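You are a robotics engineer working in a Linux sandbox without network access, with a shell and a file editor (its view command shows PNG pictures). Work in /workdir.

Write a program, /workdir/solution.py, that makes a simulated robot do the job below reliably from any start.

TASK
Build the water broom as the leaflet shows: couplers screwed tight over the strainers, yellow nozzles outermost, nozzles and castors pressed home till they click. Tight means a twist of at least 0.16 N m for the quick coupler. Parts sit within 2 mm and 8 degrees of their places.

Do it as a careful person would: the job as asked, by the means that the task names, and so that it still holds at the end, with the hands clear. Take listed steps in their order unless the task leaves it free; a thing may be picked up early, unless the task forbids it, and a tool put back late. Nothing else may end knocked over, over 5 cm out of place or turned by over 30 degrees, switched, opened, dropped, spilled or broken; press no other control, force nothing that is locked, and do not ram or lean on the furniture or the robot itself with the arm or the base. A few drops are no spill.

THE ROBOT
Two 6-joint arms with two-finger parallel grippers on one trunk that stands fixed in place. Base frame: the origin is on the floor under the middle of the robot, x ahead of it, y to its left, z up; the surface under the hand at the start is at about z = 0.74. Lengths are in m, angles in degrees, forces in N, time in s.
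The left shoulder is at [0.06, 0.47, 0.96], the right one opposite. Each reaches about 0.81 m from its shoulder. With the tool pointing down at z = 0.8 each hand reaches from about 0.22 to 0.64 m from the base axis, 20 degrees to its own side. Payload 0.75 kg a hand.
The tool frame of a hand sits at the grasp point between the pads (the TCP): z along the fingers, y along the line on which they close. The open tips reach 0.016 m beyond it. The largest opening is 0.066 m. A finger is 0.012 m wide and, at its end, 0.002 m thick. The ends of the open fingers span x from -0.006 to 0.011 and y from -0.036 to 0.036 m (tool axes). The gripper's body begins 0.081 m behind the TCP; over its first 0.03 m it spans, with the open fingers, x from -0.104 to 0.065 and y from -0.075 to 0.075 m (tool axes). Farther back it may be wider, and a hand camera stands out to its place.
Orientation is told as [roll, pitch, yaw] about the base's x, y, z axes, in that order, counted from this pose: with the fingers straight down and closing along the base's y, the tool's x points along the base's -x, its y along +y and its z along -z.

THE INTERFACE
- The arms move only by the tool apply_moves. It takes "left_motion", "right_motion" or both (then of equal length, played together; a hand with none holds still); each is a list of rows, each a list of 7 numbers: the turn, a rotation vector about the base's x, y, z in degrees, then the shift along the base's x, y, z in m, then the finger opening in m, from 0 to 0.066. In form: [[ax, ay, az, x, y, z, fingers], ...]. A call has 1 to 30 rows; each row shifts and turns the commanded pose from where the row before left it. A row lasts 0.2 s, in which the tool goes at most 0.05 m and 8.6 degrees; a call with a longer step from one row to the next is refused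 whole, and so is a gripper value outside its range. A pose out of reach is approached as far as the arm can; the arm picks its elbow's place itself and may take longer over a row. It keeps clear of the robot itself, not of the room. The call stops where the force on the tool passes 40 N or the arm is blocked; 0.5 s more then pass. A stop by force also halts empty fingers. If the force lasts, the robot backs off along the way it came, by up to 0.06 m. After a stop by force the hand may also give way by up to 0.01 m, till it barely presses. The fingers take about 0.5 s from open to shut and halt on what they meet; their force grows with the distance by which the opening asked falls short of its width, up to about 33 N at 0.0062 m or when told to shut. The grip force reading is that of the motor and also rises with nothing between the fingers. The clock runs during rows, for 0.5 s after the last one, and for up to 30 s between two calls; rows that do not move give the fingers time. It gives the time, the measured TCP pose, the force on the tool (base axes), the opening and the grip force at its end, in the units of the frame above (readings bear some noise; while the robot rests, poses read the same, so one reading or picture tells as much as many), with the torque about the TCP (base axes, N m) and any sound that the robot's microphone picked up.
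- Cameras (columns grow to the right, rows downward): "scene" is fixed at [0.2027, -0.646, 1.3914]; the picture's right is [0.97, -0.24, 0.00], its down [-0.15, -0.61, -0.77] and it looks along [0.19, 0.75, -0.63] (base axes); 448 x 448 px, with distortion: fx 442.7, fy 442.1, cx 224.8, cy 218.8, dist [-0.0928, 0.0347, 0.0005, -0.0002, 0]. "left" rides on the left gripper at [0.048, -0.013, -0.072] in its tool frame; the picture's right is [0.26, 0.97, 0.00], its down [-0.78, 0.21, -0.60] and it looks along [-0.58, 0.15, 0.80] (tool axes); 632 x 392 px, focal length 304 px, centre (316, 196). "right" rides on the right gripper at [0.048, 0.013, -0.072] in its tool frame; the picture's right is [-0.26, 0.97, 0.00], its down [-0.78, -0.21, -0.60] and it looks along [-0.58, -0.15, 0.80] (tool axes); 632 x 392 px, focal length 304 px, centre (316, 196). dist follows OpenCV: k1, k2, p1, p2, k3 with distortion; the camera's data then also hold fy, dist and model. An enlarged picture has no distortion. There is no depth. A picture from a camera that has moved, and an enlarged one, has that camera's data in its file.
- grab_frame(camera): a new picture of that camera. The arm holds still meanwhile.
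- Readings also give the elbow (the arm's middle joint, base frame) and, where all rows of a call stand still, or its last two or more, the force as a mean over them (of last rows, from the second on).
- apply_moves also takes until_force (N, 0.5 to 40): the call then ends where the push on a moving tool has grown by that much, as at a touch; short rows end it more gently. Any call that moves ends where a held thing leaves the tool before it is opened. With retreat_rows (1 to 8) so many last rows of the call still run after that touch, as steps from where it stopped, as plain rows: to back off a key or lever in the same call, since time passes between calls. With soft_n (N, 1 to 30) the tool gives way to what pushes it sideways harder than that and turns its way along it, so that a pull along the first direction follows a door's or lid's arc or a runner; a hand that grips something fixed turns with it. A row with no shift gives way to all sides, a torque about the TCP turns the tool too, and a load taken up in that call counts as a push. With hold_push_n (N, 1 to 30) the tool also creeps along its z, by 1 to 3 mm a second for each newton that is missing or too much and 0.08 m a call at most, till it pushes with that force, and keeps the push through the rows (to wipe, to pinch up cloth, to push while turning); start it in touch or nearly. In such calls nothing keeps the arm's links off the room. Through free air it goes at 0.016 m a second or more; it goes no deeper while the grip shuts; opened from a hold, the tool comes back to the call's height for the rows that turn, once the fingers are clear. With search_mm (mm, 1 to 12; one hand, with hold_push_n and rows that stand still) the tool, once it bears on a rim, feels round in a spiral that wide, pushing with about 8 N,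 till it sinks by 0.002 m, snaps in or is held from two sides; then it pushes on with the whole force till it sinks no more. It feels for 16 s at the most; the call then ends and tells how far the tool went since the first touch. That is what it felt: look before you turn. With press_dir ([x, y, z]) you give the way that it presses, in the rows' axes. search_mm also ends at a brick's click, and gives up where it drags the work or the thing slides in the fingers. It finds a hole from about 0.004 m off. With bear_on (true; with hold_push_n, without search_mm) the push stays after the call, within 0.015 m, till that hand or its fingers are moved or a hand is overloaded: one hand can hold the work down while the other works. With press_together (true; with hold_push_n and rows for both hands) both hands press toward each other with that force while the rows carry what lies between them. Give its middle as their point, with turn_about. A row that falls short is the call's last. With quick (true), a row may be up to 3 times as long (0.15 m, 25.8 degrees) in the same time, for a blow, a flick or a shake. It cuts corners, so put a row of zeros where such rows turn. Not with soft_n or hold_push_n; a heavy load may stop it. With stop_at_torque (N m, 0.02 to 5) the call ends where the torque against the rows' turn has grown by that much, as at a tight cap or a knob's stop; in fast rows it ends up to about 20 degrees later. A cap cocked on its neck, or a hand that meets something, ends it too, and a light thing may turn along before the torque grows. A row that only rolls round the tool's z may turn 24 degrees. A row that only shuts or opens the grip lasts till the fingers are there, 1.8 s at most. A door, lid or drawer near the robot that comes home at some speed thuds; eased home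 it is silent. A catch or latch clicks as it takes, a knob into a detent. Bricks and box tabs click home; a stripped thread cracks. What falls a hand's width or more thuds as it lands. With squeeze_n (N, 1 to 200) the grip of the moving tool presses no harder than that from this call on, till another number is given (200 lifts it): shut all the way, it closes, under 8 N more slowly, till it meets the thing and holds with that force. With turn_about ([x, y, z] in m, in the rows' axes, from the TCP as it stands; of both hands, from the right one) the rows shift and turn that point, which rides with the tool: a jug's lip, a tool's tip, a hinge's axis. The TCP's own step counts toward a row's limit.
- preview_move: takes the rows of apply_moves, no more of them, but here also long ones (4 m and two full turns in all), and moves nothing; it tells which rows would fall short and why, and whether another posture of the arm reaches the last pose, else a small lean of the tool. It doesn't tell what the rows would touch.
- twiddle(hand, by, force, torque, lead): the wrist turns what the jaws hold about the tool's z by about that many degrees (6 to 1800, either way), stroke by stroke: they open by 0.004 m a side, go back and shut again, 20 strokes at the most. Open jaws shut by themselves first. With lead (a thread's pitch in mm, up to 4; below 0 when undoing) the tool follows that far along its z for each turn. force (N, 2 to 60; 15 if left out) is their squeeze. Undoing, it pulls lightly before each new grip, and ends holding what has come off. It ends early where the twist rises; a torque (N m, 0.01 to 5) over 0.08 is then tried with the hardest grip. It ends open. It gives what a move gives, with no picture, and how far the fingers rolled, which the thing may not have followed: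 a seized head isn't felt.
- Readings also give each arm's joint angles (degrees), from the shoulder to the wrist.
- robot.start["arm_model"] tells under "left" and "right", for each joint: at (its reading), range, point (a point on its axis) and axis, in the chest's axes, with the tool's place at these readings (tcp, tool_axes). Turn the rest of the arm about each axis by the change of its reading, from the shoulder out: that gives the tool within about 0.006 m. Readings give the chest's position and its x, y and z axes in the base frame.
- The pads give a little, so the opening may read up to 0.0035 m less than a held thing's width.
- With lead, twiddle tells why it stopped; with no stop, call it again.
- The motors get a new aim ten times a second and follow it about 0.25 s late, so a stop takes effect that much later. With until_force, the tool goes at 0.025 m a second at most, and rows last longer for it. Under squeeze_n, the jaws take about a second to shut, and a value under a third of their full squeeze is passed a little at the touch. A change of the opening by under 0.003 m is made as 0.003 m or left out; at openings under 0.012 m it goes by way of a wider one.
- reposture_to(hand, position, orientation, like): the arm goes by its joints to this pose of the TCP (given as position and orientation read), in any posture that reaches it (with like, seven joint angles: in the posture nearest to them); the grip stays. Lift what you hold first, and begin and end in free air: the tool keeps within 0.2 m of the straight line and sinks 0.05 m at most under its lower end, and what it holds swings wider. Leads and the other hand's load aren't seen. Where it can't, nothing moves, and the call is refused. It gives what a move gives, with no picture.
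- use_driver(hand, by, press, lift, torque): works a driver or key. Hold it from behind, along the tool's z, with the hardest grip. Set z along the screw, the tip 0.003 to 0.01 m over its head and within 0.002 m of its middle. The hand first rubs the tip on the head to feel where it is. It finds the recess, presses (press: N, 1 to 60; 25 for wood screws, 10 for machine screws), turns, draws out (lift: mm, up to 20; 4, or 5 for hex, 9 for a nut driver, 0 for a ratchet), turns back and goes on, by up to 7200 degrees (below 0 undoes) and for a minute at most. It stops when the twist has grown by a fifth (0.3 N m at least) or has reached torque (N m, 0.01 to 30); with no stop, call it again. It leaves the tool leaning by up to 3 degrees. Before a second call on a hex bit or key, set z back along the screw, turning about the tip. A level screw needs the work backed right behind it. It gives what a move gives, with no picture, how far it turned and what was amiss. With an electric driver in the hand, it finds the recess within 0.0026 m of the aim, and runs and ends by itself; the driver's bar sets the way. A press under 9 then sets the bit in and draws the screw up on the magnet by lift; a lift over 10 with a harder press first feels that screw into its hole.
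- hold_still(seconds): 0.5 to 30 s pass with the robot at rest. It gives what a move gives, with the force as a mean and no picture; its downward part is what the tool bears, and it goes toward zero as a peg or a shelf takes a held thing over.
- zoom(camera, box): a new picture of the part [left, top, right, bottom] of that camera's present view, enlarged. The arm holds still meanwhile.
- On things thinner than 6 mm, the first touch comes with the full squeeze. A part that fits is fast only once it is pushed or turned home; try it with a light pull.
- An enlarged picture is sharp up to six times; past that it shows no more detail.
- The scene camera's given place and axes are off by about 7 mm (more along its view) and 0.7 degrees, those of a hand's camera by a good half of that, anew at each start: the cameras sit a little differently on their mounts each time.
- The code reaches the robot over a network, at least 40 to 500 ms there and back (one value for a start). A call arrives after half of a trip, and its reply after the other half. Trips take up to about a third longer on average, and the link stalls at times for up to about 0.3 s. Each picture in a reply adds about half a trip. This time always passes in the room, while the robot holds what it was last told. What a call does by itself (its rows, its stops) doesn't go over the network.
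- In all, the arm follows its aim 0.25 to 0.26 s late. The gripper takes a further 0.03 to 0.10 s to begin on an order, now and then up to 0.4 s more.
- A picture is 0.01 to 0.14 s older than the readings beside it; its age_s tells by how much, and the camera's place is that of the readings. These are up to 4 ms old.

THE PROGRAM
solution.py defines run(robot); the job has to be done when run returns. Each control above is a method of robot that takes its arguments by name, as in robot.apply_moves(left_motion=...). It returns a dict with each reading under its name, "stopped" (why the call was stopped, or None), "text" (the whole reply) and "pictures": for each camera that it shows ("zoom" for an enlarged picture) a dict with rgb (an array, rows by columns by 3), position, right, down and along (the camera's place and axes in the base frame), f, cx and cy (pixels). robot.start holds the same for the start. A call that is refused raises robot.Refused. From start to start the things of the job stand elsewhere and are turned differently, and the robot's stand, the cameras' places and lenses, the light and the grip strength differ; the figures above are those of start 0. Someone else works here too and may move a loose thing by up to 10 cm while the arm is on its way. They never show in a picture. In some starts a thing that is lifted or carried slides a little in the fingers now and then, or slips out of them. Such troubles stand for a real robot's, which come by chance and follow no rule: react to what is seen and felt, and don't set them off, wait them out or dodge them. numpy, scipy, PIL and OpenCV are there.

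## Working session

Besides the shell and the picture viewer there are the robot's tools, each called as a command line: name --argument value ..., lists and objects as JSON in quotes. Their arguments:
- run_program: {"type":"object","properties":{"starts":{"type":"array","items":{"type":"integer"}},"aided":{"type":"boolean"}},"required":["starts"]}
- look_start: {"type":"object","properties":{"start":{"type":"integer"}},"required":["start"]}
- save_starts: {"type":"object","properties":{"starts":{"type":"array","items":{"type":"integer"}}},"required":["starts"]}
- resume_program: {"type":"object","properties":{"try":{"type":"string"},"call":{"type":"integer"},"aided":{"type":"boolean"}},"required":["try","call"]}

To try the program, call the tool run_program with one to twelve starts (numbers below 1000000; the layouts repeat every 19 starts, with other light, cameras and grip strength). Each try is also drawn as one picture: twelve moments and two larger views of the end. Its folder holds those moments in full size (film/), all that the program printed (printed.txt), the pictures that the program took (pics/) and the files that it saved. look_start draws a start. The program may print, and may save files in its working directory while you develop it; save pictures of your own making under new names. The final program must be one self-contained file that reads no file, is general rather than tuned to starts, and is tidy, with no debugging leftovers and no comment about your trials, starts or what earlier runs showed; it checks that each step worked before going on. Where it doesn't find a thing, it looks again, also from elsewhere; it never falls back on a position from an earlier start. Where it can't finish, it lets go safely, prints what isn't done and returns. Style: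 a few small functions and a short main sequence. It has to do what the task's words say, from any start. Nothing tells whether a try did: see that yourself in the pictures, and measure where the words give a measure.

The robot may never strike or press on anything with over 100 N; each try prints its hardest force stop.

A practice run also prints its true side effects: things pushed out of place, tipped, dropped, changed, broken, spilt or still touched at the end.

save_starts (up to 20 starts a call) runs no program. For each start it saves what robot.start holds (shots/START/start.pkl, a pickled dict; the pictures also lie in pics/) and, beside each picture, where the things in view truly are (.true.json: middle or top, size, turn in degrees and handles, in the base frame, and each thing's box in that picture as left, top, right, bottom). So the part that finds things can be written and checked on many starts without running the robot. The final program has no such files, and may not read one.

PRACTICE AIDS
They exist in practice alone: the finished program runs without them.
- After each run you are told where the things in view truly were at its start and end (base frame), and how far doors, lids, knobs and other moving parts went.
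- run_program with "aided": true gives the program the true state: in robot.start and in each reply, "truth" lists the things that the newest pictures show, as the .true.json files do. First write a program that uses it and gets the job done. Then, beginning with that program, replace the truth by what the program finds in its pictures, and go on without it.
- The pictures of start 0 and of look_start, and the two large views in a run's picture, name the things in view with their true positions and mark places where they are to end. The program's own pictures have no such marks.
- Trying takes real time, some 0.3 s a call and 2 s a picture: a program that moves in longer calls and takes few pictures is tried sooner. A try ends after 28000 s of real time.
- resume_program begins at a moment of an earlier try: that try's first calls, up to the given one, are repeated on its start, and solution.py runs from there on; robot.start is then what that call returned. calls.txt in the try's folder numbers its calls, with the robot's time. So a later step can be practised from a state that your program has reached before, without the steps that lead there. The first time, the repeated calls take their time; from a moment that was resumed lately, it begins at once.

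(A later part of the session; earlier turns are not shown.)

```bash
cd /workdir && cat head.py fmain.py main.py e14.py t53.py t54.py sm.sh lg.sh rec.py; cat models.py
```

```text
"""Builds the water broom: strainers, couplers, nozzles, spacers and castors, in the leaflet's order.

The arms' readings are too coarse for the work, so every look also fits a model of the spray bar's bench to the
picture and corrects the arm by it. Parts are found by colour and outline, grasps are planned round what lies near,
and each step is checked by sight, by its click or by the twist that it takes.
"""
# ---------------------------------------------------------------- the job

def steps(job):
    """The leaflet's steps in order, each a kind of part and its place along the bar. The ports nearest to the
    robot's middle come first, so that a hand can come in from the free side."""
    middle = np.mean([arm.root[1, 3] for arm in job.arms])
    ports = sorted(PORTS, key=lambda y: abs(y * MM - middle))
    return ([(STRAINER, y) for y in ports] + [(COUPLER, y) for y in ports]
            + [(YELLOW if y in (PORTS[0], PORTS[-1]) else GREEN, y) for y in ports]
            + [(SPACER, y) for y in PINS] + [(CASTOR, y) for y in PINS])


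def run(robot):
    job, done = Job(robot), 0
    try:
        job.find_bench()
        for _ in range(2):
            job.hunt(KINDS)
        for kind, y in steps(job):
            job.mount(kind, y)
            done += 1
        print("The water broom is built.")
    except (Stuck, robot.Refused) as why:
        left = ", ".join(f"{kind.name} at {y:.0f} mm" for kind, y in steps(job)[done:])
        print(f"Stopped: {why}. Not done, by place along the bar: {left}.")
    finally:
        job.stand_clear()
def steps(job):
    """The leaflet's steps in order, each a kind of part and its place along the bar. The ports nearest to the
    robot's middle come first, so that a hand can come in from the free side."""
    middle = np.mean([arm.root[1, 3] for arm in job.arms])
    ports = sorted(PORTS, key=lambda y: abs(y * MM - middle))
    return ([(STRAINER, y) for y in ports] + [(COUPLER, y) for y in ports]
            + [(YELLOW if y in (PORTS[0], PORTS[-1]) else GREEN, y) for y in ports]
            + [(SPACER, y) for y in PINS] + [(CASTOR, y) for y in PINS])


def run(robot):
    job = begin(robot, RESUME)
    to_do = steps(job)
    try:
        if not RESUME:
            job.find_bench()
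            for _ in range(2):
                job.hunt(KINDS)
            job.to_do = steps(job)
        to_do = job.to_do
        while to_do:
            checkpoint(job, 16 - len(to_do))
            job.mount(*to_do[0])
            to_do.pop(0)
    except (Stuck, robot.Refused) as why:
        say('STUCK', why)
        print(f"Stopped: {why}. Not done:", len(to_do))
    except Exception:
        import traceback
        say('Traceback', traceback.format_exc())
        print('CRASH')
    job.stand_clear()
    say('END', len(to_do), REC.time, 'cpu', time.process_time())


RESUME = None
def steps(job):
    """The leaflet's steps in order, each a kind of part and its place along the bar. The ports nearest to the
    robot's middle come first, so that a hand can come in from the free side."""
    middle = np.mean([arm.root[1, 3] for arm in job.arms])
    ports = sorted(PORTS, key=lambda y: abs(y * MM - middle))
    return ([(STRAINER, y) for y in ports] + [(COUPLER, y) for y in ports]
            + [(YELLOW if y in (PORTS[0], PORTS[-1]) else GREEN, y) for y in ports]
            + [(SPACER, y) for y in PINS] + [(CASTOR, y) for y in PINS])


def run(robot):
    job = begin(robot, None)
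    try:
        job.find_bench()
        job.hunt([SPACER, CASTOR])
        job.to_do = to_do = steps(job)[-4:]
        while to_do:
            checkpoint(job, 16 - len(to_do))
            job.mount(*to_do[0])
            to_do.pop(0)
    except (Stuck, robot.Refused) as why:
        say('STUCK', why)
        print(f"Stopped: {why}.")
    job.stand_clear()
    say('END', len(to_do), REC.time, 'cpu', time.process_time())
from ck import *
import work
work.say=lambda *a: print(*a)
for s in (1,5,6,8,15):
    arms,parts,todo=loadck(SURV[s],0)
    for y in PINS:
        job=Job.__new__(Job); job.arms=arms
        job.parts=[Part(k,pose((0,yy*MM,k.home))) for k in (COUPLER,GREEN) for yy in PORTS]+[Part(SPACER,pose((0,yy*MM,SPACER.home))) for yy in PINS]+[Part(CASTOR,pose((0,-y*MM,CASTOR.home),turn(UP*TRAIL)))]
        out=[]
        for a in (90,180,0,-80,135,45,-135,20,10,160,170):
            c=Part(CASTOR,pose((0,y*MM,CASTOR.rest),turn(UP*a*DEG)))
            w=list(swivels(arms,c.T,skew(c),job.around(c)))
            g,by=max(w,key=lambda w:w[0].merit,default=(None,0))
            out.append(g and (g.arm.hand[0],float(round(g.merit,1)),round(by/DEG)))
        c=Part(CASTOR,pose((0,y*MM,CASTOR.rest),turn(UP*TRAIL))); job.visit=Visit(None,c.T,None)
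        print(s,y,out,end=' '); job.way_to_hub(c)
import glob,re
for d in sorted(glob.glob('runs/04[23]_start*')):
    L=open(d+'/say.txt').read().split('\n')
    for i,l in enumerate(L):
        if ' hub ' in l:
            pre=L[i-1].split()[-1]; j=i
            while ' click ' not in L[j] and 'MISHAP' not in L[j]: j+=1
            seg=L[i:j+1]
            looks=[re.search(r'castor \S+ \[([^\]]*)\]',s).group(1).split()[2] for s in seg if 'look castor' in s]
            push=[s for s in seg if ' push ' in s]; w=[s.split()[3] for s in seg if 'width' in s]
            print(d[5:].ljust(13),l.split('hub')[1].ljust(36),'pre',pre,'dlook',looks,'post',L[j].split()[-1],'w',w,'|',push[-1].split(']',1)[1][:80] if push else None)
#!/bin/bash
# sm.sh NNN: summary of each start
for d in runs/$1_start*; do echo "== $d: $(grep END $d/say.txt | cut -c1-60) moves $(grep -c '] move ' $d/say.txt)"; grep "MISHAP\|STUCK\|Traceback" $d/say.txt | sed 's/^\[\([0-9]*\) [0-9]*\] MISHAP \(the \)\?/\1 /' | awk '{n=$1; $1=""; a[$0]=a[$0]" "n} END{for(k in a) print "  "k":"a[k]}' | cut -c1-150; done
#!/bin/bash
# lg.sh RUN [from_call] [to_call] [width]: compact log
awk -v a=${2:-0} -v b=${3:-99999} '{n=substr($1,2)+0; if(n>=a&&n<=b)print}' runs/$1/say.txt | grep -v "  spot\|  go \|  stroke\|TEXT stopped in row\|stops so far" | sed 's/ TEXT the//; s/tool went since the first touch//; s/  */ /g; s/\[ /[/g; s/ \]/]/g' | cut -c1-${4:-150}
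import pickle, time, os
np.set_printoptions(linewidth=200, suppress=True, precision=1)
U6 = np.array([1 / DEG] * 3 + [1e3] * 3)
class Rec:
    def __init__(s, robot):
        s.r = robot; s.start = robot.start; s.Refused = robot.Refused; s.f = open('log.pk', 'wb'); s.n = 0; s.truth = None
        s.note('start', {}, robot.start)
    def note(s, n, k, r, dt=0):
        r = dict(r); r['pictures'] = {c: dict(p, rgb=None, jpg=cv2.imencode('.jpg', p['rgb'], [cv2.IMWRITE_JPEG_QUALITY, 97])[1]) for c, p in r.get('pictures', {}).items()}
        r['n'] = s.n; r['arms'] = {a.hand: (a.tool, a.q, a.mount, a.width, a.held and a.held.kind.name, a.grip) for a in JOB.arms} if JOB else None
        s.truth = r.get('truth') or s.truth; s.time = r.get('time') or getattr(s, 'time', 0)
        pickle.dump((n, k, r, dt), s.f); s.f.flush()
    def __getattr__(s, n):
        f = getattr(s.r, n)
        def g(**k):
            t = time.time(); r = f(**k); s.n += 1; s.note(n, k, r, time.time() - t)
            for line in r.get('text', '').split('\n'):
                if n not in ('grab_frame', 'zoom') and not line.startswith(('time', 'left_', 'right_', 'chest', 'left joints', 'right joints')) and line.strip(): say('   TEXT', line[:110])
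            return r
        return g
JOB = None
def say(*a):
    print(f'[{REC.n} {REC.time:.0f}]', *a, file=LOG, flush=True)
def checkpoint(job, label):
    say('checkpoint', label)
    arms = [{k: (job.parts.index(v) if k == 'held' and v is not None else v) for k, v in vars(a).items() if k not in ('robot', 'reply')} for a in job.arms]
    pickle.dump(dict(n=REC.n, arms=arms, parts=[dict(vars(p), kind=p.kind.name, hold=p.kind.holds.index(p.hold)) for p in job.parts],
                     rest={k: [(a.name, b) for a, b in v] if k == 'to_do' else v for k, v in vars(job).items() if k not in ('arms', 'parts', 'robot')}), open(f'ck_{label}.pkl', 'wb'))
def restore(robot, run, label):
    S = pickle.load(open(f'/workdir/runs/{run}/ck_{label}.pkl', 'rb')); job = Job.__new__(Job); REC.n = S['n']
    job.parts = []; job.arms = []; vars(job).update(S['rest']); job.robot = robot
    job.to_do = [([k for k in KINDS if k.name == a][0], b) for a, b in job.to_do]
    for d in S['parts']:
        p = Part([k for k in KINDS if k.name == d['kind']][0], d['T']); vars(p).update({k: v for k, v in d.items() if k != 'kind'}); p.hold = p.kind.holds[d.get('hold', 0)]; job.parts.append(p)
    for d in S['arms']:
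        a = Arm.__new__(Arm); vars(a).update(d); a.robot = robot; a.reply = robot.start; a.held = None if d['held'] is None else job.parts[d['held']]; job.arms.append(a)
    return job
def begin(robot, resume=None):
    global REC, LOG, JOB
    LOG = open('say.txt', 'w'); REC = Rec(robot)
    JOB = restore(REC, *resume) if resume else Job(REC)
    return JOB
MOVED = []
def say_moved(n, g): MOVED[:] = n, g * U6
from geo import *


# ---------------------------------------------------------------- the things, in mm; a part's z is up when it is fitted

def chamfered(r, z0, z1, c0, c1):
    return [(r - c0, z0), (r, z0 + c0), (r, z1 - c1), (r - c1, z1)]


def strainer_shape():
    stem, head = [(3.5, 0), (4.7, 1.3), (4.7, 11)], chamfered(6.7, 11, 20.2, 0.2, 1)
    return Shape(0.7).lathe(stem, stem[:2]).lathe(head, [*head[1:], (3.45, 20.2)])


def coupler_shape():
    shape = Shape(0.9).prism(circle(14, 0, 6), circle(14, 12.85, 6)).ring(9.1, 0)
    shape.lathe([(10.9, 12.85), (10.9, 16.75)], [(10.9, 12.85)])
    return shape.lathe([(12.85, 16.75), (12.85, 34.8), (12.2, 35.5)], [(12.85, 16.75), (12.2, 35.5), (6.85, 35.5)])


def nozzle_shape():
    plug, head = [(4.3, 0), (5.5, 1.2), (5.5, 13)], chamfered(10.5, 13, 26.15, 0.85, 1)
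    return Shape(0.8).lathe(plug, [*plug, (5.5, 5.15), (5.5, 8.2)]).lathe(head, [*head, (8.3, 26.15)])


def spacer_shape():
    body = [(10.9, 0), (10.9, 13.7)]
    return Shape(0.8).lathe(body, [*body, (6.37, 0), (6.37, 13.7)])


def castor_shape():
    shape = Shape(1.2).lathe([(10.9, 0), (10.9, 21.2)], [(10.9, 0), (7.05, 0)])
    shape.lathe([(12.4, 21.2), (12.4, 25.3)], [(12.4, 21.2)])
    tyre = chamfered(19, -8.45, 8.45, 2.5, 2.5)
    shape.lathe(tyre, [*tyre[1:3], (12, -8.45), (12, 8.45)], T=pose((3, 0, 48.25), turn(EX * np.pi / 2)))
    shape.box((-10.95, 10.95), (-11.4, 11.4), (25.3, 27.3), rims=(0,), sides=False)
    cheek = [(-10.95, 27.3), (10.95, 27.3), (8.8, 50.5), (3, 55.8), (-2.8, 50.5)]
    for side in (-1, 1):
        shape.prism(*([(x, side * y, z) for x, z in cheek] for y in (8.45, 11.4)), rims=(1,), sides=False)
    return shape


PORTS, PINS = (-84.3, -28.1, 28.1, 84.3), (-150, 150)
BAR_TOP, PORT_TOP, PIN_TOP = 33, 44.8, 65.9


def bench_shape():
    """The bar in its fixture and what stands round it. The origin is on the table under the bar's middle."""
    shape = Shape(1.5).box((-35.6, 36.4), (-189.7, 189.7), (0, 6.3))
    shape.box((-14.9, 14.9), (-168.7, 168.7), (6.3, BAR_TOP), rims=()).line((14.9, -168, BAR_TOP), (14.9, 168, BAR_TOP))
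    for side in (-1, 1):
        shape.line((-14, side * 168.7, BAR_TOP), (14, side * 168.7, BAR_TOP))
        shape.box((-14.9, 14.9), (side * 170.5, side * 181.3), (6.3, 21.2))
        for front in (-1, 1):
            shape.box((front * 15.7, front * 26.1), (side * 104.5, side * 132), (6.3, 21.2))
    for y in PORTS:
        port = [(8.6, BAR_TOP), (8.6, PORT_TOP - 1.1), (8.3, PORT_TOP - 0.85)]
        shape.lathe(port, [port[0], (7.6, PORT_TOP), (5.15, PORT_TOP - 0.8)], (0, y))
    for y in PINS:
        pin = [(5.9, BAR_TOP), (5.9, PIN_TOP - 1.6), (4.45, PIN_TOP)]
        shape.lathe(pin, pin, (0, y))
    for side in (-1, 1):
        shape.box((-180.8, -88.7), (side * 33, side * 217), (0, 17))
        shape.lathe([(5, 17), (5, 29)], [(5, 17)], (-110.5, side * 194))
        for y in (56, 102, 148, 194):
            shape.ring(5.3, 17, (-158.6, side * y))
    shape.box((-27, 17), (377, 421), (0, 20))
    return shape


def finger_section(opening, back):
    """The corners (x, y, z) of the cross-section of the +y finger so many mm behind its tip."""
    k, inner = min(back, 72) / 16, 0.515 * opening / MM - 0.1
    near, far, y0, y1 = 6 + 3.3 * k, -4.3 - 5 * k, inner + 1.25 * k, inner + 1.65 + 6.6 * k
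    return np.array([(x, y, 16 - back) for x, y in ((near, y0), (far, y0), (far, y1), (near, y1))])


def fingers_shape(opening):
    shape = Shape(0.7)
    for side in (-1, 1):
        tip, mid, root = (finger_section(opening, back) * [1, side, 1] for back in (0, 16, 72))
        shape.solid(np.r_[tip, root + np.outer([1, 0, 0, 1], [4, 0, 0])]).line(tip[0], tip[3], 4).line(tip[0], tip[1], 12)
        shape.line(tip[1], mid[1], 20).line(tip[3], mid[3], 20)
    return shape


def surroundings_shape():
    """Room to stay out of: scrap dish, piston, valve, brass inlet and leaflets."""
    shape = Shape()
    for xs, ys, top in (((-212, -117), (310, 458), 28), ((-15, 5), (389, 409), 110), ((-110, 10), (465, 620), 150),
                        ((15, 60), (-10, 10), 32)):
        shape.solid([(x, y, z) for x in xs for y in ys for z in (0, top)])
    return shape.solid([(x, y, z) for x, z in ((60, 0), (160, 280), (400, 0)) for y in (-300, 700)])


BODY = (((-30, -75, -115), (30, 75, -81)), ((28, -27, -98), (66, 27, -68)), ((-105, -25, -145), (-30, 25, -90)),
        ((-35, -40, -230), (35, 40, -115)))


BODY_CORNERS = np.array([corner for box in BODY for corner in itertools.product(*zip(*box))]) * MM


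def hand_points(opening):
    """Points all over the gripper, in the tool's frame."""
    pts = []
    for back in (0, 2, 5, 9, 14, 20, 27, 35, 44, 54, 65, 76, 88):
        corners = finger_section(opening, back)
        for a, b in zip(corners, np.roll(corners, 1, 0)):
            row = np.linspace(a, b, int(np.linalg.norm(b - a) / (3 + back / 10)) + 2)[1:]
            pts += [row, row * [1, -1, 1]]
    for lo, hi in BODY:
        axes = [np.linspace(a, b, int((b - a) / 12) + 2) for a, b in zip(lo, hi)]
        block = np.stack(np.meshgrid(*axes), -1).reshape(-1, 3)
        pts.append(block[(np.isclose(block, lo) | np.isclose(block, hi)).any(1)])
    return np.vstack(pts) * MM
```

```bash
cd /workdir && cat arm.py
```

```text
from see import *


# ---------------------------------------------------------------- the arms

UPPER_ARM, FOREARM, HAND = 0.306, 0.300, 0.1997
WIDE = 0.066
SAG = 0.005
JOINT_LOW, JOINT_HIGH = np.array([-120, -50, 27, -172, 6, -172]), np.array([120, 78, 160, 172, 122, 172])
DOWN = np.diag([-1.0, 1, -1])
SLACK = np.array([0.3, 0.65, 0.3, 0.15, 0.15, 0.3]) * DEG
STIFFNESS, SHOULDER_FRICTION = np.array([150, 350, 380, 50, 55, 30]), np.array([0, 3.5, 0, 0, 0, 0])
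TRUNK, TRUNK_RADIUS = np.array([-0.05, 0, -0.18]), 0.172
FIRST_DOUBT = np.r_[np.array([1, 0.7, 0.9, 2.5, 2, 2.5, 0.4, 0.4, 1.2]) * DEG, 0.025, 0.025, 0.004, spread(0.6, 2).diagonal()]
JITTER = np.array([0.1, 0.12, 0.12, 0.1, 0.1, 0.15]) * DEG


def forward(q):
    """The tool's pose from the shoulder."""
    R = turn(UP * q[0]) @ turn(EY * q[1])
    elbow = UPPER_ARM * R[:, 2]
    R = R @ turn(EY * q[2])
    wrist = elbow + FOREARM * R[:, 2]
    R = R @ turn(UP * q[3]) @ turn(EY * q[4]) @ turn(UP * q[5])
    return pose(wrist + HAND * R[:, 2], R)


def inverse(T):
    """The joint angles for a tool pose, with the elbow up and the wrist bent forward."""
    v = T[:3, 3] - HAND * T[:3, 2]
    bend = np.arccos(np.clip((v @ v - UPPER_ARM ** 2 - FOREARM ** 2) / (2 * UPPER_ARM * FOREARM), -1, 1))
    lift = angle(v, UP) - np.arctan2(FOREARM * np.sin(bend), UPPER_ARM + FOREARM * np.cos(bend))
    waist = np.arctan2(v[1], v[0])
    R = (turn(UP * waist) @ turn(EY * (lift + bend))).T @ T[:3, :3]
    return np.array([waist, lift, bend, np.arctan2(R[1, 2], R[0, 2]), np.arccos(np.clip(R[2, 2], -1, 1)),
                     np.arctan2(R[2, 1], -R[2, 0])])


def tool_axes(azimuth, tilt):
    """The tool leaning from straight down toward azimuth, with its camera underneath."""
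    return turn(UP * azimuth) @ turn(-EY * tilt) @ DOWN


def as_row(step, opening):
    return [*(step[:3] / DEG).tolist(), *step[3:].tolist(), opening]


class Arm:
    """One arm. Its poses are in the bench's frame. What its camera sees of the bench teaches it where its shoulder
    is (root), how its joints and its hand are off their readings (offsets, bias), and what error is left just now."""

    def __init__(self, robot, hand, sounds):
        self.robot, self.hand, self.sounds = robot, hand, sounds
        self.side = 1 if hand == "left" else -1
        self.shoulder = np.array([0.06, 0.47 * self.side, 0.96])
        self.root, self.offsets, self.bias = pose(self.shoulder - UP * 0.74), np.zeros(6), np.eye(4)
        self.doubt, self.error, self.lag = np.diag(FIRST_DOUBT ** 2), np.zeros(6), np.zeros(6)
        self.opening, self.held, self.grip, self.parked, self.table = WIDE, None, None, False, None
        self.take_in(robot.start)
        self.aim = self.q
        first = Picture(robot.start["pictures"][hand])
        self.told_mount = inv(forward(self.q)) @ shifted(first.read, -self.shoulder)
        self.mount_share, self.mount = find_mount(first, self.told_mount, self.width)

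    def take_in(self, reply):
        axes = Rotation.from_euler("xyz", reply[self.hand + "_orientation"], degrees=True).as_matrix() @ DOWN
        self.q = inverse(pose(reply[self.hand + "_position"] - self.shoulder, axes))
        self.width, self.reply = reply[self.hand + "_width"], reply

    @property
    def tool(self):
        return self.pose_at(self.q)

    @property
    def camera(self):
        return self.tool @ self.mount

    @property
    def clicked(self):
        """Whether a part was heard to click home, and not to pop out again."""
        return bool(self.sounds) and self.sounds[-1] != "pop"

    def pose_at(self, q):
        return nudged(self.root @ forward(q + self.offsets) @ self.bias, self.error)

    def joints(self, T):
        return inverse(inv(self.root) @ nudged(T, -self.error) @ inv(self.bias)) - self.offsets

    def jacobian(self):
        tool = self.tool
        return np.array([gap(self.pose_at(self.q + d * 1e-4), tool) / 1e-4 for d in np.eye(6)]).T

    def sensitivity(self):
        """How the tool moves with the offsets, the root and the bias."""
        tool, by_root = self.tool, np.eye(6)
        by_root[3:, :3] = np.cross(np.eye(3), tool[:3, 3] - self.root[:3, 3]).T
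        return np.c_[self.jacobian(), by_root, np.kron(np.eye(2), tool[:3, :3])]

    def sway(self):
        """How far the tool may be from where it is reckoned to be."""
        J = self.sensitivity()
        return np.linalg.cholesky(J @ self.doubt @ J.T + spread(0.6, 2) ** 2)

    def learn(self, tool, information=None):
        """Takes in where the tool was seen to be, by a Kalman step if the sighting's information is given."""
        self.error = np.zeros(6)
        if information is not None:
            J = self.sensitivity()
            noise = np.linalg.inv(information + np.eye(6)) + spread(0.5, 1.3) ** 2
            gain = self.doubt @ J.T @ np.linalg.inv(J @ self.doubt @ J.T + noise)
            step = gain @ gap(tool, self.tool)
            self.offsets, self.root = self.offsets + step[:6], nudged(self.root, step[6:12])
            self.bias = self.bias @ nudged(np.eye(4), step[12:])
            self.doubt = self.doubt - gain @ J @ self.doubt + np.diag(FIRST_DOUBT ** 2) * 1e-4
        self.error = gap(tool, self.tool)

    def bearing(self, point):
        return np.arctan2(*(point - self.root[:3, 3])[1::-1])

    def ease(self, T):
        """How many degrees the joints keep from their limits, a stretched elbow and a straight wrist at T,
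        or how many mm the gripper keeps from the trunk, whichever is less."""
        q = self.joints(T) / DEG
        out, _, up = (apply(T, BODY_CORNERS) - self.root[:3, 3] - TRUNK).T
        return min(np.minimum(q - JOINT_LOW, JOINT_HIGH - q).min(), (np.hypot(out, up.clip(0)).min() - TRUNK_RADIUS) / MM)

    def send(self, rows, **options):
        """Plays rows, and tells whether all were played. A stop leaves the aim where the hand is, which is too low."""
        self.parked = False
        for i in range(0, len(rows), 30):
            self.take_in(self.robot.apply_moves(**{self.hand + "_motion": rows[i:i + 30]}, **options))
            self.sounds.extend(re.findall("snap|click|pop", str(self.reply.get("heard"))))
            if self.reply["stopped"]:
                self.aim, self.lag = self.q, self.joints(shifted(self.tool, -UP * SAG)) - self.q
                return False
        return True

    def follow(self, path, rest=False, onward=False):
        """Goes through path, a list of joint angles, or of finger openings to take up on the way. Each aim leads
        by the joint's slack the way it is moving; with rest it is taken back at the end, lest the joint creep on.
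        With onward it counts from the last aim, which a hand that bears on something has not reached."""
        q, lag, aims = self.aim if onward else self.q, self.lag, []
        aim, rows = forward(q + lag), []
        lag = lag.clip(-SLACK, SLACK)
        for step in path if np.ndim(path[0]) else [q] + path:
            if np.ndim(step):
                lag, q = np.where(np.abs(step - q) > 0.01 * DEG, np.sign(step - q) * SLACK, lag), step
            else:
                self.opening = float(step)
            aims.append((q + lag, self.opening))
        if rest:
            aims, lag = aims + [aims[-1], aims[-1], (q, self.opening)], 0 * lag
        for angles, opening in aims:
            step, aim = gap(forward(angles), aim), forward(angles)
            n = int(max(np.linalg.norm(step[:3]) / (8.5 * DEG), np.linalg.norm(step[3:]) / 0.049)) + 1
            rows += [as_row(step / n, opening)] * n
        self.aim, self.lag = q, lag
        return self.send(rows)

    def seek(self):
        """Lowers a held part, feeling round for its hole, till it bears. A search that runs out keeps pushing;
        a stop on force ends that."""
        self.follow(self.line(shifted(self.tool, -UP * 0.004), 0.0021))
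        if self.send([[0.0] * 7] * 10, hold_push_n=3, search_mm=4, press_dir=[0, 0, -1]):
            self.send([[0, 0, 0, 0, 0, -0.004, 0]] * 5, until_force=1)

    def load(self):
        """The torque and the force on the tool."""
        return np.r_[self.reply[self.hand + "_torque"], self.reply[self.hand + "_force"]]

    def bear(self, point, force, gain=0.7):
        """A step toward the motor torques that press straight down through point. Only the shoulder is given its
        friction on top, so the other joints stay put and the hand goes straight down."""
        wanted = np.r_[np.cross(point - self.tool[:3, 3], -UP), -UP] * force
        torques = self.jacobian().T @ (wanted + self.load()) + SHOULDER_FRICTION * (force > 0)
        before, self.aim = self.aim, self.aim + gain * torques / STIFFNESS
        step = gap(forward(self.aim + self.lag), forward(before + self.lag)) / 2
        return self.send([as_row(step, self.opening)] * 2 + [as_row(0 * step, self.opening)] * 2)

    def twist(self, point):
        """The torque on the tool about the upright through point."""
        load = self.load()
        return (load[:3] + np.cross(self.tool[:3, 3] - point, load[3:]))[2]

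    def line(self, T, step=0.02, start=None):
        """A straight path to T."""
        start = self.tool if start is None else start
        way = gap(T, start)
        n = int(max(np.linalg.norm(way[:3]) / (7 * DEG), np.linalg.norm(way[3:]) / step)) + 1
        return [self.joints(nudged(start, way * k / n)) for k in range(1, n + 1)]

    def swing(self, q0, q1):
        """A path by the joints from q0 to q1."""
        poses = [forward(q) for q in np.linspace(q0, q1, 9)]
        steps = np.array([gap(a, b) for a, b in zip(poses[1:], poses)])
        n = int(8 * max(np.linalg.norm(steps[:, :3], axis=1).max() / (8 * DEG),
                        np.linalg.norm(steps[:, 3:], axis=1).max() / 0.04)) + 1
        return list(np.linspace(q0, q1, n + 1)[1:])

    def travel(self, T, ceiling, opening=None):
        """A path to T that rises over the ceiling (heights by x), takes up the opening, crosses, and comes straight down."""
        body = hand_points(self.opening)[::3]
        if self.held:
            body = np.r_[body, apply(self.grip, np.vstack(self.held.kind.shape.corners))]

        def shortfall(pose_):
            x, _, z = apply(pose_, body).T
            return max(0, (np.interp(x, *ceiling) - z).max())

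        up, over = (shifted(P, UP * shortfall(P)) for P in (self.tool, T))
        across = self.swing(self.joints(up), self.joints(over))
        for q in across[:-1]:
            P = self.pose_at(q)
            q[1] -= shortfall(P) / np.linalg.norm(P[:3, 3] - self.root[:3, 3])
        return self.line(up, 0.025) + [opening] * (opening is not None) + across + self.line(T, 0.02, over)

    def correction(self, T, tolerance):
        """How far off T the tool is, in tolerances, and the joint angles that should do better. A big joint
        steps too coarsely for small errors, so it is left alone where the others can do without it."""
        miss, J, options = gap(T, self.tool) / tolerance, self.jacobian() / tolerance[:, None], []
        for big in np.ndindex(2, 2, 2):
            A = J * np.r_[big, 1, 1, 1]
            step = np.linalg.solve(A.T @ A + np.eye(6) / (8 * DEG) ** 2, A.T @ miss)
            options.append((np.sum((miss - A @ step) ** 2) + np.sum((A * JITTER) ** 2), self.q + step))
        return np.abs(miss).max(), min(options, key=lambda o: o[0])[1]

    def settle(self, T, tolerance, tries=5):
        for _ in range(tries):
            miss, q = self.correction(T, tolerance)
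            if miss < 1:
                return True
            self.follow([q], rest=True)
        return self.correction(T, tolerance)[0] < 1

    def picture(self):
        pic = Picture(self.robot.grab_frame(camera=self.hand)["pictures"][self.hand])
        self.q = inverse(shifted(pic.read @ inv(self.told_mount), -self.shoulder))
        return pic

    def check_mount(self, pic):
        """Takes the camera's place on the gripper from this picture if it shows the fingertips better."""
        found = find_mount(pic, self.told_mount, self.width)
        self.mount_share, self.mount = max((self.mount_share, self.mount), found, key=lambda f: f[0])

    def enlarged(self, pic, point, radius):
        """An enlarged part of the present view pic, round a ball."""
        seen = apply(inv(self.camera), point)
        half = np.clip(radius * pic.f / max(seen[2], 0.02) / pic.size[1], 1 / 12, 1 / 2) * pic.size
        middle = np.clip(pic.project(seen), half, pic.size - half)
        box = [int(round(v)) for v in (*(middle - half), *(middle + half))]
        return Picture(self.robot.zoom(camera=self.hand, box=box)["pictures"]["zoom"])
```

```bash
cd /workdir && cat scene.py; python3 t54.py | cut -c1-200
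```

```text
from arm import *


# ---------------------------------------------------------------- the parts and where they lie

Hold = collections.namedtuple("Hold", "height girth side roll trail", defaults=(0, 0))
ANY, ALONG_WHEEL, ACROSS_WHEEL = None, 0, np.pi / 2
HEADINGS = np.arange(24) * 15 * DEG


class Kind:
    """A sort of part. sizes are, in mm: its height, the height of the middle of its coloured solids, and the lowest
    that fingertips may reach when it is fitted. holds are the heights and radii at which it can be gripped, the
    side from which, and how far off its axis; it is fitted by the first, and a short part can also be taken by its
    ends. levels are the heights of its foot over the table: where it meets what takes it, where it
    comes to rest, and when it is home. rolls are the turns about its axis that make it look different.
    push is the hardest that it is pressed to make it click."""

    def __init__(self, name, colour, shape, coloured, sizes, holds, levels, rolls=(0,), push=0):
        self.name, self.colour, self.shape, self.rolls, self.push = name, colour, shape, np.array(rolls) * DEG, push
        self.height, self.middle, self.low = np.array(sizes) * MM
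        self.mouth, self.rest, self.home = np.array(levels) * MM
        self.coloured = [shape.corners[k] for k in coloured]
        self.holds = [Hold(height * MM, girth * MM, side, 0, sum(off) * MM) for height, girth, side, *off in holds]
        if self.height < 0.04:
            self.holds += [Hold(self.height / 2, self.height / 2, ANY, roll * DEG) for roll in (-90, 90)]

    def lowest(self, T):
        return apply(T, np.vstack(self.shape.corners))[:, 2].min()

    def resting(self, point, azimuth, tilt, roll):
        """Its pose on a level surface with its middle over point."""
        R = turn(UP * azimuth) @ turn(EY * tilt) @ turn(UP * roll)
        return pose(point - R[:, 2] * [1, 1, 0] * self.middle - UP * self.lowest(pose(R=R)), R)


STRAINER = Kind("strainer", "blue", strainer_shape(), [1], (20, 15, 11.5), [(16, 6.7, ANY)], (PORT_TOP, 33.8, 33.8))
COUPLER = Kind("coupler", "brass", coupler_shape(), [0, 1, 2], (35.5, 18, 15), [(26, 12.85, ANY), (6.5, 13.8, ANY)],
               (54, 37.6, BAR_TOP), (0, 20, 40))
YELLOW, GREEN = (Kind(colour + " nozzle", colour, nozzle_shape(), [1], (26, 19.5, 15), [(20.5, 10.5, ANY), (3, 5.5, ANY)],
                      (68.5, 61.5, 55.5), push=22) for colour in ("yellow", "green"))
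SPACER = Kind("spacer", "red", spacer_shape(), [0], (14, 7, 2.5), [(7, 10.9, ANY)], (PIN_TOP, BAR_TOP, BAR_TOP))
CASTOR = Kind("castor", "black", castor_shape(), [0, 1, 2], (67, 33, 2),
              [(11, 10.9, ACROSS_WHEEL), (11, 10.9, ALONG_WHEEL), (48, 19, ACROSS_WHEEL, 3), (42, 11.4, ALONG_WHEEL)],
              (PIN_TOP, 47.6, 46.5), (0, 90, 180, 270), push=28)
KINDS = {STRAINER: 4, COUPLER: 4, YELLOW: 2, GREEN: 2, SPACER: 2, CASTOR: 2}
BENCH, SURROUNDINGS = bench_shape(), surroundings_shape()
PLACE = np.eye(4)
TABLE, AREA = ((-0.305, 0.055), (-0.29, 0.44)), ((-0.32, 0.06), (-0.4, 0.46))
NEXT_TABLE = np.array([(x, y, 0) for x in (-0.25, 0.2) for y in (-0.296, -0.5)])
TOPS = (BAR_TOP, -15, 15, -1, 169), (17, -181, -89, 33, 217), (6.3, -36, 36, -1, 190), (0, -999, 999, -1, 999)
POSSIBLE, LIKELY, SURE = 0.55, 0.8, 0.97


def colours(pic, table):
    """A mask for each colour of part, judged against the table's colour under the same light."""
    r, g, b = np.moveaxis(np.log(pic.smooth + 6) - table, 2, 0)
    warm = (g - b > 0.22) & (r - g > -0.4)
    return {"blue": (b - g + 0.6 * (r - g) > 0.3) & (g - r > 0.3), "red": r - g > 0.4, "brass": warm,
            "green": (g - r > 0.75) & (g - b > 0.05), "yellow": warm & (g - b > 0.6),
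            "black": (r < -0.9) & (np.abs(b - g - 0.33) < 0.25) & (np.abs(g - r - 0.3) < 0.25)}


def evidence(pic, kind, T, share, mask, free):
    """How well a fitted pose explains the picture: by its edges, and by the colour within its outline."""
    covered = outline(pic, kind.coloured, T)
    near = outline(pic, kind.shape.corners, T, grow=int(2 * MM * pic.f / T[2, 3]))
    rim = outline(pic, kind.shape.corners, T, grow=int(5 * MM * pic.f / T[2, 3])) & ~near
    inside = (mask & covered & free).sum() / max((covered & free).sum(), 1)
    return share + 0.4 * min(inside, 0.6) - 0.5 * (mask & rim & free).sum() / max((rim & free).sum(), 1)


def fit_part(pics, camera, kind, T, freedom, screens, rough=True):
    """Fits a part, starting from the pose T. Gives the pose, the share of edge points found and their number."""
    centre = pose(UP * kind.height / 2)
    T, share, count, _ = fit(pics, [(kind.shape, inv(centre))], inv(camera) @ T @ centre, freedom, screens, rough)
    return camera @ T @ inv(centre), share, count


def recognise(pic, camera, kinds, point, table, free, screens):
    """The evidence for, kind and pose of the part that an enlarged picture most likely shows over point."""
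    masks, results = colours(pic, table), [(0, None, None)]
    sigma = 1.3 * MM * pic.f / np.linalg.norm(point - camera[:3, 3])

    def try_out(kind, T):
        T, share, count = fit_part([pic], camera, kind, T, spread(8, 2.5), screens)
        if kind is SPACER and T[2, 2] - 0.3 * T[0, 2] < 0:
            T = T @ pose(UP * kind.height, DOWN)
        if count > 40:
            results.append((evidence(pic, kind, inv(camera) @ T, share, masks[kind.colour], free), kind, T))

    def try_tilt(kind, place, tilt, count):
        reach = 0.35 * kind.height + 4 * MM
        shifts = grid((-reach, reach), (-reach, reach), 1.2 * MM + kind.height / 50)
        turns = itertools.product(HEADINGS, kind.rolls) if tilt % 180 else [(0, a) for a in HEADINGS]
        poses = [kind.resting(place, azimuth, tilt * DEG, roll) for azimuth, roll in turns]
        for T in likeliest(pic, camera, kind.shape, poses, shifts, free, count, sigma):
            try_out(kind, T)

    for kind, (tilt, count) in itertools.product(kinds, ((90, 4), (0, 1), (180, 1))):
        try_tilt(kind, point, tilt, count)
    for tilt, kind in itertools.product((70, 110, 50, 130), kinds):
        if max(r[0] for r in results) < 0.88:
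            try_tilt(kind, point * [1, 1, 0], tilt, 2)
    for size in (18, 36, 18, 10):
        best, kind, T = max(results, key=lambda r: r[0])
        if kind is None or best > (SURE if size < 30 else LIKELY):
            continue
        for axis in np.r_[np.eye(3), -np.eye(3)]:
            try_out(kind, about(apply(T, UP * kind.height / 2), T[:3, :3] @ axis * size * DEG) @ T)
    return max(results, key=lambda r: r[0])


class Part:
    """A part at the pose T, with the evidence for it and the tool poses in which taking it has failed."""

    def __init__(self, kind, T, score=1.0):
        self.kind, self.T, self.score, self.seated, self.failed, self.moves = kind, T, score, False, [], 0
        self.hold = kind.holds[0]

    @property
    def centre(self):
        return apply(self.T, UP * self.kind.height / 2)

    @property
    def top(self):
        return apply(self.T, np.vstack(self.kind.shape.corners))[:, 2].max()

    def distance(self, point):
        return np.linalg.norm((self.centre - point)[:2])

    def ground(self, eye):
        """Moves the pose along the line of sight from eye, if a few mm will set it on what lies under it."""
        rise, sight = support(self.centre)[2] - self.kind.lowest(self.T), eye - self.centre
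        if abs(rise) < 5 * MM:
            self.T = shifted(self.T, sight * rise / sight[2])
        return self


def support(point):
    """The point of the bar, a plate, the fixture or the table that lies under point."""
    x, y = np.clip([point[0] / MM, abs(point[1]) / MM], -900, 900)
    return np.r_[point[:2], next(z * MM for z, x0, x1, y0, y1 in TOPS if x0 < x < x1 and y0 < y < y1)]


class View:
    """A picture from a hand's camera. The bench's edges in it show where the camera truly is."""

    def __init__(self, arm, parts):
        self.arm, self.pic = arm, arm.picture()
        self.fingers = (fingers_shape(arm.width), inv(arm.mount), MM)
        self.fixed = [(BENCH, PLACE)] + [(p.kind.shape, p.T) for p in parts if p.seated]
        sway, rng = arm.sway(), np.random.default_rng(0)
        fits = [self.fit_bench([self.pic], arm.tool, sway)]
        while len(fits) < 12 and max(f[0] for f in fits) < 0.7 and fits[0][1] > 100:
            fits.append(self.fit_bench([self.pic], nudged(arm.tool, 1.5 * sway @ rng.normal(size=6)), sway))
        self.share, self.count, tool, information = max(fits, key=lambda f: f[0] * (f[1] > 120))
        self.sure = self.share > 0.62 and self.count > 120
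        say_moved(len(fits), gap(tool, arm.tool))
        if self.sure:
            arm.learn(tool, information)

    def fit_bench(self, pics, tool, sway, rough=True, margin=2 * MM):
        """Fits the tool's pose by the bench. Gives the share of edge points found, their number, pose, information."""
        arm, here = self.arm, pose(tool[:3, 3])
        T = inv(tool @ arm.mount) @ here
        axes = np.kron(np.eye(2), T[:3, :3])
        held = [(arm.held.kind.shape, inv(arm.mount) @ arm.grip, margin)] if arm.held else []
        T, share, count, information = fit(pics, [(shape, inv(here) @ A) for shape, A in self.fixed], T, axes @ sway,
                                           [self.fingers] + held, rough)
        return share, count, here @ inv(T) @ inv(arm.mount), axes.T @ information @ axes

    def refine(self, pic):
        """Sharpens the tool's pose by an enlarged picture."""
        if self.sure:
            self.share, self.count, tool, _ = self.fit_bench([self.pic, pic], self.arm.tool, spread(0.4, 1), False, 0.6 * MM)
            self.arm.learn(tool)

    def free(self, pic):
        return ~outline(pic, self.fingers[0].corners, self.fingers[1], int(pic.f / 70))

    def screens(self, part=None):
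        """What may hide a part."""
        things = [(shape, T) for shape, T in self.fixed if part is None or T is not part.T]
        return [self.fingers] + [(shape, inv(self.arm.camera) @ T, -MM) for shape, T in things]

    def table_colour(self):
        pic, T = self.pic, inv(self.arm.camera)
        pts = apply(T, grid(*TABLE, 0.008))
        uv = pic.project(pts[pts[:, 2] > 0.02])
        uv = uv[pic.inside(uv)]
        bare = self.free(pic) & ~outline(pic, BENCH.corners + SURROUNDINGS.corners, T)
        colour = np.log(np.array([pic.smooth[v, u] for u, v in uv.astype(int) if bare[v, u]]).reshape(-1, 3) + 6)
        if len(colour) > 20:
            self.arm.table = np.median(colour, 0)
        return self.arm.table

    def spots(self):
        """The colours and places of the patches that may be parts."""
        pic, camera = self.pic, self.arm.camera
        T, found = inv(camera), []
        masks = colours(pic, self.table_colour())
        free = self.free(pic) & ~outline(pic, SURROUNDINGS.corners, T)
        for shape, seat in self.fixed[1:]:
            free &= ~outline(pic, shape.corners, T @ seat, 4)
        tops = [corners[corners[:, 2] > 0.016] for corners in BENCH.corners if corners[:, 0].min() < -0.15]
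        masks["black"] &= ~outline(pic, BENCH.corners, T, 1) | outline(pic, tops, T)
        masks["green"] &= ~outline(pic, [NEXT_TABLE], T)
        scale = pic.f * MM / camera[2, 3] * 0.85
        for colour, size, least in (("blue", 4, 0.1), ("red", 7, 0.15), ("green", 6, 0.15), ("brass", 8, 0.15),
                                    ("black", 15, 0.13)):
            blur = cv2.GaussianBlur((masks[colour] & free).astype(np.float32), (0, 0), size * scale)
            for v, u in np.argwhere((blur > least) & (blur == cv2.dilate(blur, np.ones((int(3 * size * scale) | 1,) * 2)))):
                ray = camera[:3, :3] @ pic.ray((u, v))
                hits = [support(camera[:3, 3] + ray * ((z + 14) * MM - camera[2, 3]) / ray[2]) for z, *_ in TOPS]
                point = next(hit for hit, (z, *_) in zip(hits, TOPS) if hit[2] >= z * MM)
                inside = all(lo < x < hi for x, (lo, hi) in zip(point, AREA))
                if inside and ray[2] < -0.7 * np.linalg.norm(ray):
                    found.append((colour, point))
        return found

    def identify(self, kinds, point):
        size = max(kind.height for kind in kinds)
        pic = self.arm.enlarged(self.pic, point + UP * 0.012, 0.6 * size + 0.012)
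        return recognise(pic, self.arm.camera, kinds, point, self.arm.table, self.free(pic), self.screens())

    def locate(self, pic, part, poses, freedom, enough=LIKELY):
        """Fits a part to an enlarged picture from the poses in turn. Gives the best fit's evidence and pose."""
        camera, free, best = self.arm.camera, self.free(pic), (0, poses[0])
        mask = colours(pic, self.arm.table)[part.kind.colour]
        for T in poses:
            T, share, count = fit_part([pic], camera, part.kind, T, freedom, self.screens(part))
            score = evidence(pic, part.kind, inv(camera) @ T, share, mask, free) * (count > 40)
            best = max(best, (score, T), key=lambda b: b[0])
            if score > enough:
                break
        return best

    def shows(self, point, radius):
        """Whether a ball is wholly in sight."""
        uv = self.pic.project(apply(inv(self.arm.camera), point + circle(radius, 0, 12)))
        return self.pic.inside(uv).all() and self.free(self.pic)[tuple(uv.astype(int).T[::-1])].all()
042_start15    right 62 3.0 [ 0.8 -0.3 -0.5]       pre 0.1 dlook ['0.', '-5.'] post 5.1 w ['20.8'] |    push 14 [-2.2 -2.2 16.3] [-0.9 -0.5 -0.3 -0.1 -0.9 -1.8] snap
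042_start15    left 62 3.0 [ 0.8 -0.3 -0.5]        pre 0.4 dlook ['-1.3', '-3.'] post 4.7 w ['21.1'] |    push 14 [-3.6  1.9 17.9] [ 0.6 -0.8 -0.2  2.4 -0.6 -1. ] snap
042_start5     right 62 3.0 [ 0.8  0.3 -0.5]       pre 1.2 dlook ['0.9', '3.6'] post -3.3 w ['21.1'] |    push 20 [-1.4 -1.7 20.6] [-0.6 -1.3 -0.3  1.4  0.8 -0.7] snap
042_start5     left 62 3.0 [ 0.9  0.1 -0.5]        pre -2.1 dlook ['0.9', '-1.3'] post -1.7 w ['21.0'] |    push 14 [-2.6  0.7 16.8] [-0.4 -0.8  0.7  0.7  0.7 -2. ] snap
042_start6     right 62 3.0 [ 0.9  0.1 -0.5]       pre -1.0 dlook ['-0.2', '-0.6'] post -0.2 w ['21.7'] |    push 16 [-1.3 -0.6 17.5] [-0.1 -0.3 -0.5  0.5  0.1 -1.8] snap
042_start6     left 62 3.0 [ 0.9 -0.1 -0.5]        pre 1.7 dlook ['1.3', '0.3'] post 0.1 w ['20.9'] |    push 16 [-1.3  1.7 17.9] [-0.2 -0.5  0.3  0.3 -2.3 -0.8] snap
042_start8     right 62 2.95 [ 0.8  0.3 -0.5]      pre -1.2 dlook ['3.4', '1.7'] post -6.3 w ['22.1'] |    push 10 [-1.9 -2.2 12.1] [ 0.3 -0.3 -0.5  2.5 -0.6 -2. ] snap
042_start8     left 62 3.0 [ 0.9  0.  -0.5]        pre 2.9 dlook ['3.3', '-1.2'] post 0.8 w ['21.1'] |    push 16 [-3.5  1.5 19.2] [ 0.2 -0.7  0.4  1.1 -0.7 -1.6] snap
043_start100   right 62 3.0 [ 0.8  0.3 -0.5]       pre -0.5 dlook ['2.2', '3.1'] post -5.7 w ['21.1'] |    push 18 [-0.2  0.8 18.4] [-0.8 -0.9 -0.3  0.6  0.2 -2.5] snap
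043_start100   left 62 3.0 [ 0.9  0.1 -0.5]        pre -0.0 dlook ['0.4', '1.3'] post -1.7 w ['21.3'] |    push 14 [-3.7  1.2 18. ] [ 0.5 -0.6  0.2  0.3  0.5 -1.2] snap
043_start101   right 62 3.0 [ 0.9  0.1 -0.5]       pre -0.5 dlook ['0.3', '0.1'] post -0.8 w ['21.3'] |    push 16 [-4.1 -3.8 19.1] [-0.7 -0.8 -0.2  0.9  0.7 -1.6] snap
043_start101   left 62 3.0 [ 0.9 -0.1 -0.5]        pre -1.5 dlook ['0.3', '1.2'] post -3.0 w ['20.9'] |    push 16 [-3.   2.5 18.7] [ 0.7 -0.6  0.3  1.7  0.4 -1.7] snap
043_start102   right 62 3.0 [ 0.8 -0.3 -0.5]       pre 0.1 dlook ['0.9', '-7.5'] post 6.7 w ['21.5'] |    push 16 [-3.3 -3.5 17.5] [-0.4 -1.  -0.9 -0.7 -0.5 -1.8] snap
043_start102   left 62 3.0 [ 0.8 -0.3 -0.5]        pre 0.1 dlook ['-1.6', '-4.1'] post 5.9 w ['20.9'] |    push 16 [-2.   0.2 19.5] [ 0.5 -0.5  0.2  2.2  1.3 -1.6] snap
043_start103   right 62 2.99 [ 0.8  0.3 -0.5]      pre -0.7 dlook ['1.6', '4.5'] post -6.9 w ['21.3'] |    push 16 [-0.4 -0.5 18.2] [-0.2 -0.6 -0.7  0.9 -0.4 -1.2] snap
043_start103   left 62 3.0 [ 0.9  0.1 -0.5]        pre -2.7 dlook ['0.8', '-3.9'] post 0.4 w ['21.3'] |    push 14 [-2.4  1.  15.5] [ 0.1 -1.1  0.7  1.6  0.5 -0.7] snap
043_start104   right 62 3.0 [ 0.9  0.  -0.5]       pre 3.1 dlook ['0.7', '-1.'] post 3.4 w ['21.5'] |    push 16 [-1.1 -2.3 17.7] [-0.6 -1.2 -0.3  1.4 -0.8 -0.6] snap
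043_start104   left 62 3.0 [ 0.9 -0.1 -0.5]        pre -1.8 dlook ['-0.1', '-0.1'] post -1.6 w ['21.2'] |    push 14 [-2.4 -0.2 16.5] [ 0.4 -0.4  0.4  0.8  1.6 -1.8] snap
043_start105   right 62 3.0 [ 0.9 -0.1 -0.5]       pre 2.8 dlook ['1.4', '-0.4'] post 1.8 w ['21.1'] |    push 16 [-0.7 -1.7 18.4] [-1.2 -1.2 -0.6  0.5 -1.3 -1.2] snap
043_start105   left 62 3.0 [ 0.9 -0.  -0.5]        pre -2.9 dlook ['-1.8', '-0.9'] post -0.2 w ['21.1'] |    push 14 [-0.4  0.7 15.6] [ 0.1 -0.5  0.3  1.   0.7 -1.4] snap
043_start113   right 62 3.0 [ 0.8 -0.3 -0.5]       pre 2.1 dlook ['0.4', '-4.6'] post 6.3 w ['21.1'] |    push 18 [-0.2  0.6 18.1] [-0.8 -0.9 -0.5 -0.3 -0.  -2.2] snap
043_start113   left 62 3.0 [ 0.8 -0.3 -0.5]        pre -0.2 dlook ['-2.1', '-3.1'] post 5.0 w ['20.7'] |    push 18 [-4.1  2.6 22. ] [ 0.4 -1.  -0.1  1.1 -1.1 -2.4] snap
043_start95    right 62 3.0 [ 0.8 -0.3 -0.5]       pre 0.7 dlook ['0.9', '-5.3'] post 5.1 w ['20.8'] |    push 18 [-1.5 -1.6 19.6] [-0.9 -1.2 -0.6  0.1 -0.9 -1.2] snap
043_start95    left 62 3.0 [ 0.8 -0.3 -0.5]        pre -0.9 dlook ['-1.3', '-4.1'] post 4.5 w ['21.2'] |    push 14 [-1.1  0.7 16.1] [ 0.3 -0.9 -0.   2.7  0.2 -0.5] snap
043_start96    right 62 3.0 [ 0.9  0.1 -0.5]       pre 0.7 dlook ['0.9', '-4.'] post 3.7 w ['21.1'] |    push 16 [-3.8 -4.2 19.1] [-0.6 -0.5 -0.3  1.  -0.5 -1.9] snap
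043_start96    left 62 3.0 [ 0.9 -0.1 -0.5]        pre -0.9 dlook ['-0.4', '1.5'] post -2.0 w ['21.1'] |    push 16 [-2.7  1.7 19.2] [ 0.1 -0.2  1.1  0.9  2.6 -1.9] snap
043_start97    right 62 3.0 [ 0.9 -0.1 -0.5]       pre 0.9 dlook ['-2.3', '-1.7'] post 4.9 w ['21.1'] |    push 16 [-1.2 -0.7 17.6] [-0.5 -0.9 -0.7  0.2 -0.9 -1.3] snap
043_start97    left 62 3.0 [ 0.9 -0.1 -0.5]        pre -0.5 dlook ['-0.2', '2.2'] post -2.5 w ['20.9'] |    push 18 [-1.4  1.9 19.3] [ 0.1 -0.7  0.7  2.1  1.4 -1.6] snap
043_start98    right 62 3.0 [ 0.8 -0.3 -0.5]       pre 1.7 dlook ['0.7', '-10.1'] post 11.1 w ['20.9'] |    push 16 [-2.1 -0.7 17.6] [-0.8 -0.9 -0.5  0.1 -0.8 -1.2] snap
043_start98    left 62 3.0 [ 0.9 -0.1 -0.5]        pre 2.5 dlook ['-0.7', '4.3'] post -1.2 w ['20.9'] |    push 16 [-2.6  1.7 18.1] [ 1.2 -0.7  0.2  0.8  1.2 -1.9] snap
043_start99    right 62 3.0 [ 0.8 -0.3 -0.5]       pre 1.0 dlook ['0.3', '-4.5'] post 5.2 w ['21.1'] |    push 14 [ 1.6  0.2 16.2] [-0.1 -0.8 -0.2  0.4 -0.4 -1.4] snap
043_start99    left 62 3.0 [ 0.8 -0.3 -0.5]        pre 0.6 dlook ['-1.5', '-0.8'] post 2.9 w ['21.3'] |    push 18 [-5.8  4.1 22.1] [-0.2 -0.8  0.6  2.3  1.3 -1.8] snap
```

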